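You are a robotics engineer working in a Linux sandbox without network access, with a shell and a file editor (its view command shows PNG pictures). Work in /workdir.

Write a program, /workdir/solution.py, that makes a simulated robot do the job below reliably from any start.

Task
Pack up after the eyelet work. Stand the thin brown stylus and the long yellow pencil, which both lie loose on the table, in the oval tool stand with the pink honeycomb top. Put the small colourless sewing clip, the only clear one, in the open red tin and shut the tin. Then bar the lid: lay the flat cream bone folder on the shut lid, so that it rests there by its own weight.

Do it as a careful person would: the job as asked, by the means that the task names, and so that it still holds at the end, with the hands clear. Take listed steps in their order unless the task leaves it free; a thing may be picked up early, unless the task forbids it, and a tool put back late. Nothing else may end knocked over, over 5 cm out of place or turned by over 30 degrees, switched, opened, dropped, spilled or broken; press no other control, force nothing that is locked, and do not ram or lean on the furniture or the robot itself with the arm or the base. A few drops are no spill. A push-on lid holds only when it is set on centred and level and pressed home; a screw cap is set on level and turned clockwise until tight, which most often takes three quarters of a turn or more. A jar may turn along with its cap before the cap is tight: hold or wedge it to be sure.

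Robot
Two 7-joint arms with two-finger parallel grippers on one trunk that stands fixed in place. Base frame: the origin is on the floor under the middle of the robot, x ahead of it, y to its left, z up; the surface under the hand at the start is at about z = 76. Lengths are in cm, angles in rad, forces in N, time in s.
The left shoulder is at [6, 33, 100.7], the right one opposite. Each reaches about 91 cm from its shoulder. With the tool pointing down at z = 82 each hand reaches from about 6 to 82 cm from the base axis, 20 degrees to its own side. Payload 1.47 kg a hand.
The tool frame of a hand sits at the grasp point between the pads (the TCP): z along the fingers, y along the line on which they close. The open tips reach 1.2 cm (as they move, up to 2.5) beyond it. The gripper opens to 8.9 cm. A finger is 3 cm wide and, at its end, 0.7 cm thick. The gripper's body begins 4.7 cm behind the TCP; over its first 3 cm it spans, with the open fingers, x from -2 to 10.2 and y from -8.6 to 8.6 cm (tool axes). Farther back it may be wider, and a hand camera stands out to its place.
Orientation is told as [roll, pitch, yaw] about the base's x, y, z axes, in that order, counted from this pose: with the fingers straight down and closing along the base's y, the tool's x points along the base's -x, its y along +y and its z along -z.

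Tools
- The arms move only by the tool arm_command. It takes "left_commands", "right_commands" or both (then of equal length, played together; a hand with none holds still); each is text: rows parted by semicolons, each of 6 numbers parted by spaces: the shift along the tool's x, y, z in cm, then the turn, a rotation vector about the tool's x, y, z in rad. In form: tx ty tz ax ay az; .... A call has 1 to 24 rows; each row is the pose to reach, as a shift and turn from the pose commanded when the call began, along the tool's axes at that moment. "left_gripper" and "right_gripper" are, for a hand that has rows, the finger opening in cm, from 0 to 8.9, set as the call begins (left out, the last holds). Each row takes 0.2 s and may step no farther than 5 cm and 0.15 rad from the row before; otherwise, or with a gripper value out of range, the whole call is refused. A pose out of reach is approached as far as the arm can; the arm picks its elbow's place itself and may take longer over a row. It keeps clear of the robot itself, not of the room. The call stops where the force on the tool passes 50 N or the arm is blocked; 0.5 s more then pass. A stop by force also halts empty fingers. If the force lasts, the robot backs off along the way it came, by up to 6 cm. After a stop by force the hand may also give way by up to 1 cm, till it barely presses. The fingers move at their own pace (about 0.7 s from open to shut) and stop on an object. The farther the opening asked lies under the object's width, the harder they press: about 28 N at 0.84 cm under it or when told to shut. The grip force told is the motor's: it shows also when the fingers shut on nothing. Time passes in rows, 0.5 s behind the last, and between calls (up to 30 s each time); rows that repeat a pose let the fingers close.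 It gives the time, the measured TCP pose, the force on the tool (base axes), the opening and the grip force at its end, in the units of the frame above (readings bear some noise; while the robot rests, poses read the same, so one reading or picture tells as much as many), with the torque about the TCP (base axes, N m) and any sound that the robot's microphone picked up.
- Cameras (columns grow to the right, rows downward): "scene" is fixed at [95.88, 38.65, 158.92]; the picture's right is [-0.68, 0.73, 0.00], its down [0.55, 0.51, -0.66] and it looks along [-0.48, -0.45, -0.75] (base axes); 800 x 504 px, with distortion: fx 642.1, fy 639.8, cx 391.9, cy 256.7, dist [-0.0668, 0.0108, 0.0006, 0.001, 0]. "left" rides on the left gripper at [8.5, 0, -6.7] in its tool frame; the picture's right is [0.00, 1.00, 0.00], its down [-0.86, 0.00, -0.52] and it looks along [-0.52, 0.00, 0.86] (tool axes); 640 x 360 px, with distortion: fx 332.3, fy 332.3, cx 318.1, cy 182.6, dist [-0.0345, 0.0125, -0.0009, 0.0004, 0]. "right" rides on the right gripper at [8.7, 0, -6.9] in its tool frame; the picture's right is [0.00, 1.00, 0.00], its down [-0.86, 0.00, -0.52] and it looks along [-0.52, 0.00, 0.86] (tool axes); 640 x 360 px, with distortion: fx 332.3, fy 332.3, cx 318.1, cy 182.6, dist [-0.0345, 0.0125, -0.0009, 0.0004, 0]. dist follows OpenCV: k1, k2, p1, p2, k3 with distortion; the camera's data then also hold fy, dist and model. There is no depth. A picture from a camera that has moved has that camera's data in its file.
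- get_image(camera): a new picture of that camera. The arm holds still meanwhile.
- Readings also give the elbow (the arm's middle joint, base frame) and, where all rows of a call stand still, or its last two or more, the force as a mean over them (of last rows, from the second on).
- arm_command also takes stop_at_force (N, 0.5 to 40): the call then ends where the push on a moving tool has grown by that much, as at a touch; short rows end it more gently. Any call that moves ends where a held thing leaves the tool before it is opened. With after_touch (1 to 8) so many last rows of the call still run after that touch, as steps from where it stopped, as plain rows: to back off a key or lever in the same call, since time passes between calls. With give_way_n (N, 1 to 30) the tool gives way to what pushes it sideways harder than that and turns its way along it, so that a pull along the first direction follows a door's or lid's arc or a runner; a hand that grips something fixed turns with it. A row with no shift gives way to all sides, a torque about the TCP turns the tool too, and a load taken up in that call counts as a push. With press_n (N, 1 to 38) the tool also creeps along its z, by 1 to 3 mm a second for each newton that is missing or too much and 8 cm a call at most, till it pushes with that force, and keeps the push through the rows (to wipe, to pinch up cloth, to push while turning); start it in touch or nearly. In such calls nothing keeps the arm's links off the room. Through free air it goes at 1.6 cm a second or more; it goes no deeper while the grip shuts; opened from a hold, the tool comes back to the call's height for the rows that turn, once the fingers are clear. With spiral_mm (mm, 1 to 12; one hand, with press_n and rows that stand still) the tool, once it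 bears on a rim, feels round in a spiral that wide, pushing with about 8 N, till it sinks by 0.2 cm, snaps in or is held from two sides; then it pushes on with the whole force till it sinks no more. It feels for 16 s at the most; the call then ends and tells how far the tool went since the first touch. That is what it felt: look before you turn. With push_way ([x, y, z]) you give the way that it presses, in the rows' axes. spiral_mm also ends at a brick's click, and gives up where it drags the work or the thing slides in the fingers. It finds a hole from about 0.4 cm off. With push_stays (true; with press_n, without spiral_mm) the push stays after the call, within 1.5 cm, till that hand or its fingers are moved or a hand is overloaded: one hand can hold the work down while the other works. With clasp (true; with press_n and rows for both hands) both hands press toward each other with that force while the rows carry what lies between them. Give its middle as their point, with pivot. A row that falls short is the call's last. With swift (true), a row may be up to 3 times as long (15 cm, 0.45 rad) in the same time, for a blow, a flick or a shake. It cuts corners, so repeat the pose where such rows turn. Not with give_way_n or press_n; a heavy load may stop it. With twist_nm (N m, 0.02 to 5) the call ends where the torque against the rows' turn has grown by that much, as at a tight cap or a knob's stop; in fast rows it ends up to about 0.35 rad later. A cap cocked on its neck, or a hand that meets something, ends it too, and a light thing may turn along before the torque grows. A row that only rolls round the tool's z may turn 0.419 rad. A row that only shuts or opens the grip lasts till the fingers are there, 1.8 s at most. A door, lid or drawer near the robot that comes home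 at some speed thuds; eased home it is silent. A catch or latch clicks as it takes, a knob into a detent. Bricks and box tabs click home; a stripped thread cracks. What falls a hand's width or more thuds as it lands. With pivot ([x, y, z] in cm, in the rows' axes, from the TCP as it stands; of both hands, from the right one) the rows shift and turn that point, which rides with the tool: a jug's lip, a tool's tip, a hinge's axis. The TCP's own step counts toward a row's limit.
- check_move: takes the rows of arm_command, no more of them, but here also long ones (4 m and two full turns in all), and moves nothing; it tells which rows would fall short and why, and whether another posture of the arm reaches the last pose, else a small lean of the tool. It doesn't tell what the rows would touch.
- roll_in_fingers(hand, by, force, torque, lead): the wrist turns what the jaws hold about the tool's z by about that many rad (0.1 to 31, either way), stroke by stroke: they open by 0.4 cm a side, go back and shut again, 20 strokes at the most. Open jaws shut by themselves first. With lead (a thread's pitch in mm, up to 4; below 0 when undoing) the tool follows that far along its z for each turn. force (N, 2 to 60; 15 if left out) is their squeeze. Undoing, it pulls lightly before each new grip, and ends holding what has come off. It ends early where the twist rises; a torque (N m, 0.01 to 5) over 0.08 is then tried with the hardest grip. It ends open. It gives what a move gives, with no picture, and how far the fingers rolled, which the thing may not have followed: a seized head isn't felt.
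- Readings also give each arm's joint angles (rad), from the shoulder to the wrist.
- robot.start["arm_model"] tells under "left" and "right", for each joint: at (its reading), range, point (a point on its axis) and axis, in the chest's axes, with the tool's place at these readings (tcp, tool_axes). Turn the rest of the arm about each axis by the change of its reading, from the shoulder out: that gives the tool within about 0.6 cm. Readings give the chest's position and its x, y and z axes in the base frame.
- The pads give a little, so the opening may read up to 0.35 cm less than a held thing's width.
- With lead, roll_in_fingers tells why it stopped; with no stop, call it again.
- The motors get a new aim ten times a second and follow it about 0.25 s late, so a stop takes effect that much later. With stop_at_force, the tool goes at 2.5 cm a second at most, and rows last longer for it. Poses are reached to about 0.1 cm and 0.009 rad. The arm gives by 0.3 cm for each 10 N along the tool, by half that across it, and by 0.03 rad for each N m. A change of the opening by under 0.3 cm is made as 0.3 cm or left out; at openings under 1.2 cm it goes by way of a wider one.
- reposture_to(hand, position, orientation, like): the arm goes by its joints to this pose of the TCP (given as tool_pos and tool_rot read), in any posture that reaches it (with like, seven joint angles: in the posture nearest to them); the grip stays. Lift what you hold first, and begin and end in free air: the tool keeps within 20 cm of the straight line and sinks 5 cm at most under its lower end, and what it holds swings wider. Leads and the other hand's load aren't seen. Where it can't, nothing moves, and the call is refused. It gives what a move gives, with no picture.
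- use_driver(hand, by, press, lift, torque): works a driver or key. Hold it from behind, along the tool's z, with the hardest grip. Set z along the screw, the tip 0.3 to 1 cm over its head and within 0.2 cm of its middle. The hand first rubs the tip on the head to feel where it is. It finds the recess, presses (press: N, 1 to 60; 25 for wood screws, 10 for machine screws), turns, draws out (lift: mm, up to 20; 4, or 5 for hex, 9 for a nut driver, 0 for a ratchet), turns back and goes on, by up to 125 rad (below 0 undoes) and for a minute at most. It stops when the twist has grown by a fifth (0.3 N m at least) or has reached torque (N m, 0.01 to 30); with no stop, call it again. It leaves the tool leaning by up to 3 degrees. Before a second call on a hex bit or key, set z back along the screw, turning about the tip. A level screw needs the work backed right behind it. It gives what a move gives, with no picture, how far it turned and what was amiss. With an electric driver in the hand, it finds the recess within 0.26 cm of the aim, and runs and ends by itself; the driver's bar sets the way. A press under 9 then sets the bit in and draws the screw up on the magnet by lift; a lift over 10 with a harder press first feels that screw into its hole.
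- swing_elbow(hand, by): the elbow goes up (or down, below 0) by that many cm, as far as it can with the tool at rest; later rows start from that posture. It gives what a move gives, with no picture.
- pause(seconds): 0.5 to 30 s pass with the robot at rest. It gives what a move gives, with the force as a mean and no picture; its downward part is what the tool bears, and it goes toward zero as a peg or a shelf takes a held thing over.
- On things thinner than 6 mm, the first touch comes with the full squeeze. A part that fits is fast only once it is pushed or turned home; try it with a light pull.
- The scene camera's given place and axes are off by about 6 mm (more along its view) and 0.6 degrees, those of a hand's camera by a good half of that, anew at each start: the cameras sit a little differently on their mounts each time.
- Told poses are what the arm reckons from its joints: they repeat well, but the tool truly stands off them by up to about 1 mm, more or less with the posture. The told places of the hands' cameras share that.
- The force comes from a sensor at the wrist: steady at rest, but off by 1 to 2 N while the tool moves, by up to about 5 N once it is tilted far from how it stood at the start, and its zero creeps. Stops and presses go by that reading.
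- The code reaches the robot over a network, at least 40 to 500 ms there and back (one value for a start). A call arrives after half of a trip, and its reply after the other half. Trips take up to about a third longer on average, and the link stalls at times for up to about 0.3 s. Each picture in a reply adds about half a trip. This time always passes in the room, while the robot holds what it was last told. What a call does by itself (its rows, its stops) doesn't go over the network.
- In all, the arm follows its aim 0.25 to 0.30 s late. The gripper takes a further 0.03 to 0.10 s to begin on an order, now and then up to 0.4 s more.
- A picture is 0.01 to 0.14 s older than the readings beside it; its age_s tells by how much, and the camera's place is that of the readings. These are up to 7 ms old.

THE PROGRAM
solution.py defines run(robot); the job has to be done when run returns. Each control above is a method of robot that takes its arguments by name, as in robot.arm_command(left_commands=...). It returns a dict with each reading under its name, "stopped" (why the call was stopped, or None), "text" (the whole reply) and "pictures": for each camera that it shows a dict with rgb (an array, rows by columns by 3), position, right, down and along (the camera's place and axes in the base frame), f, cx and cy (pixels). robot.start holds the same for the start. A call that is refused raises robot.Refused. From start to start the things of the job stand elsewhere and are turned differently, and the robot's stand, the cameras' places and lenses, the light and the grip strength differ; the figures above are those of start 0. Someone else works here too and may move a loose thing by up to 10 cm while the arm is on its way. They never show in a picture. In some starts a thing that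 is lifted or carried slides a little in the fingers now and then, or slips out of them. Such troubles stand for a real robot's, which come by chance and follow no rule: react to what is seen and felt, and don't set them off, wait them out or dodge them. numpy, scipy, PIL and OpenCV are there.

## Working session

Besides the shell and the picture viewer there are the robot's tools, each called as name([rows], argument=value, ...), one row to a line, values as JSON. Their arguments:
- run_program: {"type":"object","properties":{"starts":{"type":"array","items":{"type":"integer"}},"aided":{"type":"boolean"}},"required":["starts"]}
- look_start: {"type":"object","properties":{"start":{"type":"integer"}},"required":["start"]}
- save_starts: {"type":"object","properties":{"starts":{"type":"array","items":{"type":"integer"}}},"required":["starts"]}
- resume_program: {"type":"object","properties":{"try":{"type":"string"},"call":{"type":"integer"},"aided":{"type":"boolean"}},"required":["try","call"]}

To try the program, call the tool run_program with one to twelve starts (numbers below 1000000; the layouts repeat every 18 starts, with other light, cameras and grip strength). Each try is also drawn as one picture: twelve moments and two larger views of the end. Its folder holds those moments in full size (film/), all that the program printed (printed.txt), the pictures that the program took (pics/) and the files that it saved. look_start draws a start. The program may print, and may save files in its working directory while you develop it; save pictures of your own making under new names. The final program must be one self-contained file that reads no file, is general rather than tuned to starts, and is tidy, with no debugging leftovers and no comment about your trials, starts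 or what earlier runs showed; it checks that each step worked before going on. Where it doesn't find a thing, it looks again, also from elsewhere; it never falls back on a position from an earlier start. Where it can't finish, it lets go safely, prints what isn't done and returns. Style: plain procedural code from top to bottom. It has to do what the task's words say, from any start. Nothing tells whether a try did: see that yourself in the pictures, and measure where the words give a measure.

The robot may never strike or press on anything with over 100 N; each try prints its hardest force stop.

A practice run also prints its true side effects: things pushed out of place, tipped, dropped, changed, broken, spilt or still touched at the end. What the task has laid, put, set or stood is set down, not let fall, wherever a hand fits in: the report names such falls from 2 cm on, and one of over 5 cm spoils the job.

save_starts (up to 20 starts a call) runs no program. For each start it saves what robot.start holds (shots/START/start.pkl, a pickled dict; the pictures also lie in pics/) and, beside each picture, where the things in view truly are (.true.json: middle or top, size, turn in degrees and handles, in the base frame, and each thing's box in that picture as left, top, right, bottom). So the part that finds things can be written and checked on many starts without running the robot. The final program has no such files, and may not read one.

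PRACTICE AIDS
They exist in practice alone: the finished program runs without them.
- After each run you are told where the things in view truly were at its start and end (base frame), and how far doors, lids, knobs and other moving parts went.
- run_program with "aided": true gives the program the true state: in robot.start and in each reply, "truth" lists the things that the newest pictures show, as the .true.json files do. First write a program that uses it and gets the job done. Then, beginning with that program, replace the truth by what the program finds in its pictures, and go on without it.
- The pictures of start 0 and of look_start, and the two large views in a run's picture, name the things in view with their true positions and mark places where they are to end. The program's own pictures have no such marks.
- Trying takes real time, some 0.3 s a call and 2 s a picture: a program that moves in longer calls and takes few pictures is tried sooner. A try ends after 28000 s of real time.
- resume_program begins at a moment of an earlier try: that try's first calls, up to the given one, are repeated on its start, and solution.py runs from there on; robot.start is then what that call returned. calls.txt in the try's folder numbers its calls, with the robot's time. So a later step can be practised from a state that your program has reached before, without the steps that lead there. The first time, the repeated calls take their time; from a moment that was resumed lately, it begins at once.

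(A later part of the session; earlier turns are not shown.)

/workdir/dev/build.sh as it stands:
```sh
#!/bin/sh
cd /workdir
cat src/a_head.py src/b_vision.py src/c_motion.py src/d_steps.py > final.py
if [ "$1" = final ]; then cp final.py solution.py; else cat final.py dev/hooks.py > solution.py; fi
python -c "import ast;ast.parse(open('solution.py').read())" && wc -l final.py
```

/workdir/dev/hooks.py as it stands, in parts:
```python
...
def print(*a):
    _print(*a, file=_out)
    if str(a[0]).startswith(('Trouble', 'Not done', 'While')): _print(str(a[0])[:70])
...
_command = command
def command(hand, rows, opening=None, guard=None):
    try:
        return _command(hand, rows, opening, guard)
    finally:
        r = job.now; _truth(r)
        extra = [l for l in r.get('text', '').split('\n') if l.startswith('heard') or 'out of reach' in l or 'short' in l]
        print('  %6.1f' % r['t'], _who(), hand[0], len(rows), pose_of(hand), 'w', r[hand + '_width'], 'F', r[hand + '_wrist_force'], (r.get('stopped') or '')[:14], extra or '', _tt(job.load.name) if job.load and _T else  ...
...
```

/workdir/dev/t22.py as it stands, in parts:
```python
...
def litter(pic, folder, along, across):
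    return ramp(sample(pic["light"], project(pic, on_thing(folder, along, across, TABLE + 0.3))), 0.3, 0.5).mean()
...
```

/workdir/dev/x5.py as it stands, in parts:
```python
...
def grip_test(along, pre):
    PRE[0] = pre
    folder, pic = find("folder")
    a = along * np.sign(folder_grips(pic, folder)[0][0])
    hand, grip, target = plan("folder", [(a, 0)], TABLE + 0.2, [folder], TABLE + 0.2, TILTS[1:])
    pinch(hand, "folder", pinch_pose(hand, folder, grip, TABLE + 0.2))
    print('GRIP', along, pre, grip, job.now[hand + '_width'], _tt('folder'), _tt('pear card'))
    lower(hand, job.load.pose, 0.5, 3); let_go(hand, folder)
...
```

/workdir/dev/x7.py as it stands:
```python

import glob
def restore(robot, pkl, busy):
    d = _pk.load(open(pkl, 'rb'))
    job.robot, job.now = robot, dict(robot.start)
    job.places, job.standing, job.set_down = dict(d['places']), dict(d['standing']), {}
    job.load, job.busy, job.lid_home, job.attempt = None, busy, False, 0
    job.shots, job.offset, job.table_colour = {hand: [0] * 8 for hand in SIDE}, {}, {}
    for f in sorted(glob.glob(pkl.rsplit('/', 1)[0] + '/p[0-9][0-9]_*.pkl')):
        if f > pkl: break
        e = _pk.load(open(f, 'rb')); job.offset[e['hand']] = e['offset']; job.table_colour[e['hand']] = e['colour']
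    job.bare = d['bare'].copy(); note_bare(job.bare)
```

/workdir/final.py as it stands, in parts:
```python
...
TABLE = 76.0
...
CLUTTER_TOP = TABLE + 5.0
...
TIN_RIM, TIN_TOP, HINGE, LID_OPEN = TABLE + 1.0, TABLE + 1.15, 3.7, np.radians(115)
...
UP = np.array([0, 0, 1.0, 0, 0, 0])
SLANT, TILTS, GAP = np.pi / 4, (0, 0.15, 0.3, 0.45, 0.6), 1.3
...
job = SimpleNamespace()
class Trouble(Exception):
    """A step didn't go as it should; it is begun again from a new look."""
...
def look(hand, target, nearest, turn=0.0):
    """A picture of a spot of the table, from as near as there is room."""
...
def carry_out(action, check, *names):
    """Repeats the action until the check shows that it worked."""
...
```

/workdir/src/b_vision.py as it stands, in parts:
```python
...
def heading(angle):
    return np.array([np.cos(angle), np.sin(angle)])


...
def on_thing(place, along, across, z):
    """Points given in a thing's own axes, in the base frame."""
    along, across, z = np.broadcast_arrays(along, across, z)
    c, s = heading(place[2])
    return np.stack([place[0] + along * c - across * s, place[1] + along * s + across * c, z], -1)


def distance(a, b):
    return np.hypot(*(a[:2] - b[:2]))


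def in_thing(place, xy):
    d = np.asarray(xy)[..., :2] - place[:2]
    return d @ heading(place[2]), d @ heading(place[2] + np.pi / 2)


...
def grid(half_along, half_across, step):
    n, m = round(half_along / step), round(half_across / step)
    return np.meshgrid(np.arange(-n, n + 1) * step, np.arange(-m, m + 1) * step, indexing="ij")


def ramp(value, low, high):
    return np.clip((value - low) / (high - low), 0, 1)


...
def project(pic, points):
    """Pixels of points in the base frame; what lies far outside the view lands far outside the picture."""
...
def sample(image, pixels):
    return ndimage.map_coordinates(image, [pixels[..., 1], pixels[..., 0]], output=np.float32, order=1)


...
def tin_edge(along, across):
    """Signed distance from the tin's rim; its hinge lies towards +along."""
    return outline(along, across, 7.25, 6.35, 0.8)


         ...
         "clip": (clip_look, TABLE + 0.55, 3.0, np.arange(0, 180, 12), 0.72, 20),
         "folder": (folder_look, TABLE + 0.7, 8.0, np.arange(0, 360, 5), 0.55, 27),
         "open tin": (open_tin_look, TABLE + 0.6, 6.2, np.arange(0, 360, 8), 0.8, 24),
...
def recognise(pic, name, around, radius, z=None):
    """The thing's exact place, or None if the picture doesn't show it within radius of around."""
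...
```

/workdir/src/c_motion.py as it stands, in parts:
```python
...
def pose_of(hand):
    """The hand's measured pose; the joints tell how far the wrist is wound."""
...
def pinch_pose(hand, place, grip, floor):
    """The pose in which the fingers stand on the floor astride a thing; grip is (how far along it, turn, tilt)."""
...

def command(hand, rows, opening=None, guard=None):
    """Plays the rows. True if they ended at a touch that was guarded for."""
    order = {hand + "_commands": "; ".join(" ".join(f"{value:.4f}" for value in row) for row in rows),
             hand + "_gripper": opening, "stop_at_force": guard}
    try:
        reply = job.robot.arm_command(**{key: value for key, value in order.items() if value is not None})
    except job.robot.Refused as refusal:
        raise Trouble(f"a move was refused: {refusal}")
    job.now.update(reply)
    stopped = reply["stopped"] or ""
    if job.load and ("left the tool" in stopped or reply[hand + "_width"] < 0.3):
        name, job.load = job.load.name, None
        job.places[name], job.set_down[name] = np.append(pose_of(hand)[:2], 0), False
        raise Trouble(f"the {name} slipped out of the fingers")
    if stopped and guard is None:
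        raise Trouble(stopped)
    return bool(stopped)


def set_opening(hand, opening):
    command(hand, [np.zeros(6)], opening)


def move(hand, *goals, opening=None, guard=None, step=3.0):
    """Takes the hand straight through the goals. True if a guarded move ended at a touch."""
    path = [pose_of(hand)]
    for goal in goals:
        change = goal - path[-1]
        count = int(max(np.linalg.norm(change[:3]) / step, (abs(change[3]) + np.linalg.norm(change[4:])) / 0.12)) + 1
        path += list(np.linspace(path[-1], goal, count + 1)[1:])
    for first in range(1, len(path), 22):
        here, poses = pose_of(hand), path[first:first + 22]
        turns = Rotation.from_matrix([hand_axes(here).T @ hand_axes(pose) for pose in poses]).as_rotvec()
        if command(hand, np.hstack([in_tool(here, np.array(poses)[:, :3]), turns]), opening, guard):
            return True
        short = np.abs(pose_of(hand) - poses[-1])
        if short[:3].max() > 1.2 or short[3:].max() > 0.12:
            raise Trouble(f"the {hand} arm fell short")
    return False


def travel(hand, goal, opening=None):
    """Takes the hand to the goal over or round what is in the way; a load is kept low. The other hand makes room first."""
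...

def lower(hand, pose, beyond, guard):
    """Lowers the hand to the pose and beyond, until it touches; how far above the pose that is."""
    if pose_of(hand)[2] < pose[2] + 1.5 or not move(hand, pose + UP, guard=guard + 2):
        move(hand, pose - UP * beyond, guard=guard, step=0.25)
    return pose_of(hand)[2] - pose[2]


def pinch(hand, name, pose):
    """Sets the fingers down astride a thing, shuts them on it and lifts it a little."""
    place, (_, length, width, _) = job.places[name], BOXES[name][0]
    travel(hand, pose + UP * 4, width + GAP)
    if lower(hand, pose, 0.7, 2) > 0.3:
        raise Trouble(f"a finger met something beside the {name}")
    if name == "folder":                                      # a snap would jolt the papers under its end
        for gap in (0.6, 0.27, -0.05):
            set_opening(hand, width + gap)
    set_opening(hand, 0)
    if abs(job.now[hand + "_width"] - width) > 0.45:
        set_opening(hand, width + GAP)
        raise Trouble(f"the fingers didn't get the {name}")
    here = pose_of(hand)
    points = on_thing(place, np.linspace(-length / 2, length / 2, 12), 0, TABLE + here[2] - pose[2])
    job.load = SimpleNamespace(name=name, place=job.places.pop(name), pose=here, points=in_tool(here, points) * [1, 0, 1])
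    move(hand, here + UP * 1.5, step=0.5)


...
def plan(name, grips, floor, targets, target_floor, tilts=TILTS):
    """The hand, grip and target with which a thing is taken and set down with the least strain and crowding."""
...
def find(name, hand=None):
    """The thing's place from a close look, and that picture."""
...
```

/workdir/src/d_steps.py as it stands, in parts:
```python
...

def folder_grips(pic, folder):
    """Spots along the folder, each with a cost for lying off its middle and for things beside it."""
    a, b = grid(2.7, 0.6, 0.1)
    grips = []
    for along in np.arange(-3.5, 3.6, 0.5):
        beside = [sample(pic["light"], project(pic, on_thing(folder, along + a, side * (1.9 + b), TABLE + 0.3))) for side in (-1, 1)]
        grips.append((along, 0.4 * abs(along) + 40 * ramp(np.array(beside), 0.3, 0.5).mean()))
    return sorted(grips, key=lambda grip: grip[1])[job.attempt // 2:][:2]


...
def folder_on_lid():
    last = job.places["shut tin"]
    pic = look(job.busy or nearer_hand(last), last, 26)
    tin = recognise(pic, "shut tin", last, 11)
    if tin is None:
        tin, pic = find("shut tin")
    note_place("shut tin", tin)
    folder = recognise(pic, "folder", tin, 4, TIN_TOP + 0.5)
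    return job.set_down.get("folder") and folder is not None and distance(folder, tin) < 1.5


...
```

```bash
cd /workdir && python - <<'E'
import re
def sub(f, a, b):
    s = open(f).read(); assert s.count(a) == 1, (f, a, s.count(a)); open(f, 'w').write(s.replace(a, b))
c = 'src/c_motion.py'; d = 'src/d_steps.py'
sub(c, 'def command(hand, rows, opening=None, guard=None):', 'def command(hand, rows, opening=None, guard=None, press=None):')
sub(c, '"stop_at_force": guard}', '"stop_at_force": guard, "press_n": press}')
sub(c, 'def move(hand, *goals, opening=None, guard=None, step=3.0):', 'def move(hand, *goals, opening=None, guard=None, press=None, step=3.0):')
sub(c, 'turns]), opening, guard):', 'turns]), opening, guard, press):')
sub(c, '''        if short[:3].max() > 1.2 or short[3:].max() > 0.12:
''', '''        free = not job.load and pose_of(hand)[2] > CLUTTER_TOP + 8
        if short[:3].max() > (6 if free else 1.2) or short[3:].max() > 0.12:
''')
sub(c, 'def lower(hand, pose, beyond, guard):', 'def lower(hand, pose, beyond, guard, step=0.25):')
sub(c, 'move(hand, pose - UP * beyond, guard=guard, step=0.25)', 'move(hand, pose - UP * beyond, guard=guard, step=step)')
sub(c, '''    if name == "folder":                                      # a snap would jolt the papers under its end
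        for gap in (0.6, 0.27, -0.05):
            set_opening(hand, width + gap)
''', '')
sub('src/b_vision.py', '(folder_look, TABLE + 0.7,', '(folder_look, TABLE + 0.5,')
s = open(d).read()
i, j = s.index('def folder_grips'), s.index('    pinch(hand, "folder"')
s = s[:i] + '''def litter(pic, folder, along, across, half_along, half_across):
    """The share of a patch by the folder that shows something lighter than the table, such as paper."""
    a, b = grid(half_along, half_across, 0.1)
    return ramp(sample(pic["light"], project(pic, on_thing(folder, along + a, across + b, TABLE + 0.3))), 0.3, 0.5).mean()


def draw_out_folder(way):
    """A fingertip draws the folder this way along its length, off the papers under its other end."""
    folder, top = job.places["folder"], TABLE + 0.7
    shift = np.append(4 * way * heading(folder[2]), 0)
    hand, grip, drawn = plan("folder", [(3.6 * way, 0)], top, [folder + shift], top, TILTS[1:])
    pose = pinch_pose(hand, folder, grip, top)
    travel(hand, pose + UP * 3, 0)
    if lower(hand, pose, 0.5, 1.5, step=0.1) > 0.6:
        raise Trouble("the fingertip met something over the folder")
    move(hand, pose_of(hand) + np.r_[shift, 0, 0, 0], press=2.5, step=0.3)
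    job.places["folder"] = drawn


def free_folder():
    """The folder's place and a picture of it, once neither of its ends lies among papers: a pinch would scatter them."""
    for _ in range(3):
        folder, pic = find("folder")
        more = litter(pic, folder, -8.3, 0, 0.5, 1) - litter(pic, folder, 8.3, 0, 0.5, 1)
        if abs(more) < 0.5 or distance(folder, job.places["shut tin"]) < 13:
            return folder, pic
        draw_out_folder(np.sign(more))
    raise Trouble("the folder doesn't come free")


def folder_grips(pic, folder):
    """Spots along the folder, each with a cost for lying off its middle and for things beside it."""
    grips = [(along, 0.4 * abs(along) + 20 * sum(litter(pic, folder, along, across, 2.2, 0.7) for across in (-2, 2)))
             for along in np.arange(-3.5, 3.6, 0.5)]
    return sorted(grips, key=lambda grip: grip[1])[job.attempt // 2:][:2]


def lay_folder():
    tin = job.places["shut tin"]
    folder, pic = free_folder()
    targets = [np.append(tin[:2], tin[2] + turn) for turn in np.arange(0, 2 * np.pi, np.pi / 4)]
    floor = TIN_TOP if tin_edge(*in_thing(tin, folder)) < 0 else TABLE + 0.2
    hand, grip, target = plan("folder", folder_grips(pic, folder), floor, targets, TIN_TOP)
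''' + s[j:]
s = s.replace('recognise(pic, "folder", tin, 4, TIN_TOP + 0.5)', 'recognise(pic, "folder", tin, 4, TIN_TOP + 0.4)')
open(d, 'w').write(s)
h = 'dev/hooks.py'
sub(h, 'def command(hand, rows, opening=None, guard=None):', 'def command(hand, rows, opening=None, guard=None, press=None):')
sub(h, '_command(hand, rows, opening, guard)', '_command(hand, rows, opening, guard, press)')
E
sh dev/build.sh; cat dev/x5.py
```

```text
1219 final.py

_set = set_opening
PRE = [0]
def set_opening(hand, opening):
    if abs(opening - 1.75) < 0.01 and PRE[0]:
        move(hand, pose_of(hand) - UP * PRE[0], opening=opening)
    else:
        _set(hand, opening)
def grip_test(along, pre):
    PRE[0] = pre
    folder, pic = find("folder")
    a = along * np.sign(folder_grips(pic, folder)[0][0])
    hand, grip, target = plan("folder", [(a, 0)], TABLE + 0.2, [folder], TABLE + 0.2, TILTS[1:])
    pinch(hand, "folder", pinch_pose(hand, folder, grip, TABLE + 0.2))
    print('GRIP', along, pre, grip, job.now[hand + '_width'], _tt('folder'), _tt('pear card'))
    lower(hand, job.load.pose, 0.5, 3); let_go(hand, folder)
def run(robot):
    begin(robot); tried(park, 'right'); tried(survey)
    print('clip', carry_out(put_clip, clip_in_tin))
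    job.attempt = 0
    for along, pre in ((3.5, 0), (3.5, 0.12), (3.5, 0), (3.5, 0.12)):
        tried(grip_test, along, pre)
    tried(park, job.busy)
```

```bash
cd /workdir && cat > dev/x7b.py <<'E'
def run(robot):
    restore(robot, '/workdir/runs/022_start105/p24_lay_folder-find-look.pkl', 'right')
    print('folder', carry_out(lay_folder, folder_on_lid))
E
cat final.py dev/hooks.py dev/x7.py dev/x7b.py > solution.py
```

```text
(no output)
```

resume_program(try="022_start105", call=151, aided=true)

```text
start 105: the program ran to its end; ended at 388 s after 31 calls; force stops 0; side effects: none; picture: runs/030_start105/film.png
truly, at the start (base frame, cm): pencil middle [42.5, -31.8, 76.4], turned -90.0 degrees; tool stand middle [60.0, -18.0, 77.7], turned -90.0 degrees; embossing stylus middle [41.0, -10.9, 76.3], turned -90.0 degrees; sewing clip middle [56.0, 12.0, 76.3], turned -90.0 degrees; eyelet tin middle [55.0, 0.0, 76.5], turned -90.0 degrees; tin lid middle [55.0, 5.4, 80.4], turned to 115.0 degrees (shut 0.0, open 115.0); bone folder middle [78.6, -26.1, 76.5], turned -174.0 degrees; clip jaw middle [56.0, 11.8, 76.6], turned to -0.0 degrees (shut 0.0, open 32.0); eyelet middle [53.8, 0.0, 76.3], turned -53.0 degrees; eyelet middle [55.0, 2.2, 76.3], turned -53.0 degrees; eyelet middle [55.9, 1.1, 76.3], turned -53.0 degrees; eyelet middle [55.7, -1.1, 76.3], turned -53.0 degrees; eyelet middle [55.3, -2.2, 76.3], turned -53.0 degrees
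truly, at the end (base frame, cm): pencil middle [60.0, -20.9, 83.9], turned 158.0 degrees; tool stand middle [60.0, -18.0, 77.7], turned -90.0 degrees; embossing stylus middle [60.1, -15.4, 82.9], turned -177.0 degrees; eyelet tin middle [54.9, -0.4, 76.5], turned -89.0 degrees; tin lid middle [54.9, -0.4, 77.2], turned to 1.1 degrees (shut 0.0, open 115.0); bone folder middle [55.1, -0.4, 77.6], turned -180.0 degrees; clip jaw middle [76.9, -4.8, 76.8], turned to 2.0 degrees (shut 0.0, open 32.0); sewing clip middle [76.7, -4.8, 76.5], turned 4.0 degrees; glue bottle middle [80.1, -8.6, 78.2], turned 146.0 degrees; booklet cover middle [81.4, -5.8, 76.4], turned to -0.0 degrees (shut 0.0, open 178.0); booklet middle [81.4, -5.7, 76.3], turned -78.0 degrees; tag end middle [83.0, -0.9, 76.6], turned to -0.0 degrees (shut 0.0, open 80.0); floral-backed gift tag middle [83.0, -3.4, 76.5], turned -177.0 degrees; clip jaw middle [85.9, -6.7, 76.8], turned to 2.1 degrees (shut 0.0, open 32.0); cutting mat middle [85.0, -10.0, 76.1], turned -90.0 degrees; sewing clip middle [86.1, -6.7, 76.5], turned 178.0 degrees
truly, parts that move: tin lid turns from 0 (shut) to 115 (open) degrees: 115 at the start, 0.4 to 115 on the way, 1.1 at the end; clip jaw turns from 0 (shut) to 32 (open) degrees: -0 at the start, -0 to -0 on the way, -0 at the end; pliers handle turns from 0 (shut) to 8 (open) degrees: -0 at the start, -0 to -0 on the way, -0 at the end; clip jaw turns from 0 (shut) to 32 (open) degrees: 2 at the start, 2 to 2 on the way, 2 at the end; booklet cover turns from 0 (shut) to 178 (open) degrees: -0 at the start, -0 to -0 on the way, -0 at the end; tag end turns from 0 (shut) to 80 (open) degrees: -0 at the start, -0 to -0 on the way, -0 at the end; clip jaw turns from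 0 (shut) to 32 (open) degrees: 2.1 at the start, 2.1 to 2.1 on the way, 2.1 at the end
```

```bash
cd /workdir && cut -c1-200 runs/030_start105/log.txt
```

```text
   324.9 lay_folder/free_folder/find/look/travel/move r 5 [ 75.2  -26.39  93.65   0.11   0.15   0.02] w 3.12 F [0.2, -0.6, 0.3]   
   326.9 lay_folder/free_folder/find/look/travel/move r 6 [ 72.73 -26.56  93.62   0.1    0.71   0.07] w 8.88 F [0.1, -0.5, -0.3]   
   328.3 lay_folder/free_folder/find/look/travel/move r 1 [ 72.79 -26.55  91.89   0.1    0.71   0.07] w 8.88 F [0.1, -0.3, 0.0]   
  PIC p01_lay_folder-free_folder-find-look offset [ 0.03 -0.38  0.15] real 10
     match ('folder', array([ 78.34, -26.12,   3.25]), 0.82)
     recognise ('folder', array([ 78.34, -26.12,   3.25]), ([78.6, -26.1, 76.5], -174.0, 0))
     plan ('right', (np.float32(3.6), 3.141592653589793, 0.15), array([ 74.36, -26.53,   3.25]))
   330.3 lay_folder/free_folder/draw_out_folder/travel/move r 1 [ 72.82 -26.66  93.67   0.1    0.71   0.06] w 8.88 F [0.2, -0.4, -0.1]   
   332.2 lay_folder/free_folder/draw_out_folder/travel/move r 6 [ 75.06 -26.45  93.76   0.1    0.14   0.02] w 0.0 F [0.5, -0.3, 0.2]   
   337.4 lay_folder/free_folder/draw_out_folder/travel/move r 4 [ 75.09 -26.43  82.31   0.1    0.14   0.02] w 0.0 F [0.2, -0.4, 0.4]   
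   338.9 lay_folder/free_folder/draw_out_folder/lower/move r 1 [ 74.96 -26.43  80.44   0.1    0.15   0.01] w 0.0 F [0.3, -0.8, 0.1]   
   342.6 lay_folder/free_folder/draw_out_folder/lower/move r 16 [ 75.09 -26.44  79.33   0.1    0.15   0.01] w 0.0 F [0.1, -0.4, 0.4] stopped in row  
     lower -0.09
  MOVED bone folder [78.6, -26.1, 76.5] -174.0 -> [74.7, -26.6, 76.5] -174.0 0
   346.1 lay_folder/free_folder/draw_out_folder/move r 14 [ 71.17 -26.92  79.33   0.1    0.15   0.02] w 0.0 F [1.7, -0.2, 2.8]   
   348.2 lay_folder/free_folder/find/look/travel/move r 6 [ 71.12 -26.93  96.68   0.1    0.15   0.02] w 0.0 F [0.4, -0.5, -0.1]   
   350.3 lay_folder/free_folder/find/look/travel/move r 6 [ 68.98 -27.08  96.9    0.09   0.64   0.06] w 8.88 F [0.1, -0.5, -0.1]   
   352.8 lay_folder/free_folder/find/look/travel/move r 2 [ 69.05 -27.08  92.3    0.1    0.64   0.07] w 8.88 F [0.1, -0.6, -0.1]   
  PIC p02_lay_folder-free_folder-find-look offset [ 0.03 -0.38  0.15] real 60
     match ('folder', array([ 74.43, -26.58,   3.25]), 0.95)
     recognise ('folder', array([ 74.43, -26.58,   3.25]), ([74.7, -26.6, 76.5], -174.0, 0))
     plan ('right', (np.float64(3.0), 3.141592653589793, 0), array([54.81, -0.11,  3.14]))
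   355.5 lay_folder/pinch/travel/move r 2 [ 69.06 -26.99  96.84   0.1    0.64   0.06] w 8.88 F [0.0, -0.5, -0.2]   
   357.5 lay_folder/pinch/travel/move r 6 [ 71.46 -26.89  96.94   0.1    0.     0.  ] w 3.17 F [0.4, -0.5, -0.2]   
   363.9 lay_folder/pinch/travel/move r 5 [ 71.45 -26.94  82.72   0.1    0.     0.  ] w 3.17 F [0.1, -0.5, 0.0]   
   365.9 lay_folder/pinch/lower/move r 2 [ 71.42 -26.92  79.75   0.11  -0.    -0.01] w 3.17 F [0.2, -0.4, 0.0]   
   367.8 lay_folder/pinch/lower/move r 7 [ 71.44 -26.9   78.59   0.1   -0.     0.  ] w 3.17 F [0.0, -0.7, 0.8] stopped in row  
     lower -0.13
   369.1 lay_folder/pinch/set_opening r 1 [ 71.45 -26.91  78.64   0.1   -0.     0.  ] w 1.85 F [0.4, -0.7, 1.1]   
   370.7 lay_folder/pinch/move r 4 [ 71.42 -26.89  80.13   0.1    0.     0.  ] w 1.85 F [0.1, -0.5, -0.2]   ([74.6, -26.6, 77.9], -174.0, 0)
   372.3 lay_folder/follow/travel/move r 4 [ 71.43 -26.97  85.16   0.1   -0.     0.  ] w 1.85 F [0.2, -0.5, -0.2]   ([74.7, -26.7, 83.0], -174.0, 0)
   376.4 lay_folder/follow/travel/move r 16 [52.89 -0.1  88.16 -0.   -0.    0.  ] w 1.85 F [0.1, -0.2, -0.1]   ([56.1, -0.1, 86.0], -180.0, 0)
  PIC p03_lay_folder-follow offset [ 0.03 -0.38  0.15] real 95
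     match ('shut tin', array([54.85, -0.03,  1.57]), 0.59)
     recognise ('shut tin', array([54.85, -0.03,  1.57]), ([55.0, 0.0, 76.5], -90.0, 0))
   378.6 lay_folder/travel/move r 4 [51.88  0.05 81.62  0.   -0.   -0.  ] w 1.85 F [0.1, -0.3, -0.2]   ([55.1, 0.0, 79.4], -180.0, 0)
   379.7 lay_folder/lower/move r 1 [51.83 -0.08 80.7   0.   -0.   -0.  ] w 1.85 F [0.3, -0.3, -0.2]   ([55.1, -0.1, 78.5], -180.0, 0)
   381.7 lay_folder/lower/move r 7 [51.87 -0.01 79.73 -0.01  0.    0.01] w 1.85 F [0.6, 0.0, 1.2] stopped in row  ([55.1, 0.0, 77.5], 180.0, 0)
     lower 0.06
   382.8 lay_folder/let_go/set_opening r 1 [51.86  0.   79.76 -0.01  0.    0.01] w 3.12 F [-0.1, -0.1, 0.6]   
   384.5 folder_on_lid/look/travel/move r 4 [51.78  0.03 91.52 -0.01  0.    0.  ] w 3.12 F [-0.3, -0.6, -0.1]   
   387.2 folder_on_lid/look/travel/move r 10 [52.23 -1.83 91.82  0.59  0.42  0.28] w 8.88 F [0.3, -0.5, 0.3]   
  PIC p04_folder_on_lid-look offset [ 0.03 -0.38  0.15] real 112
     match ('shut tin', array([54.77, -0.46,  1.59]), 0.76)
     recognise ('shut tin', array([54.77, -0.46,  1.59]), ([54.9, -0.4, 76.5], -89.0, 0))
     match ('folder', array([54.83, -0.47,  3.15]), 0.96)
     recognise ('folder', array([54.83, -0.47,  3.15]), ([55.1, -0.4, 77.6], -180.0, 1))
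folder True
```

```bash
cd /workdir && sh dev/build.sh
```

```text
1219 final.py
```

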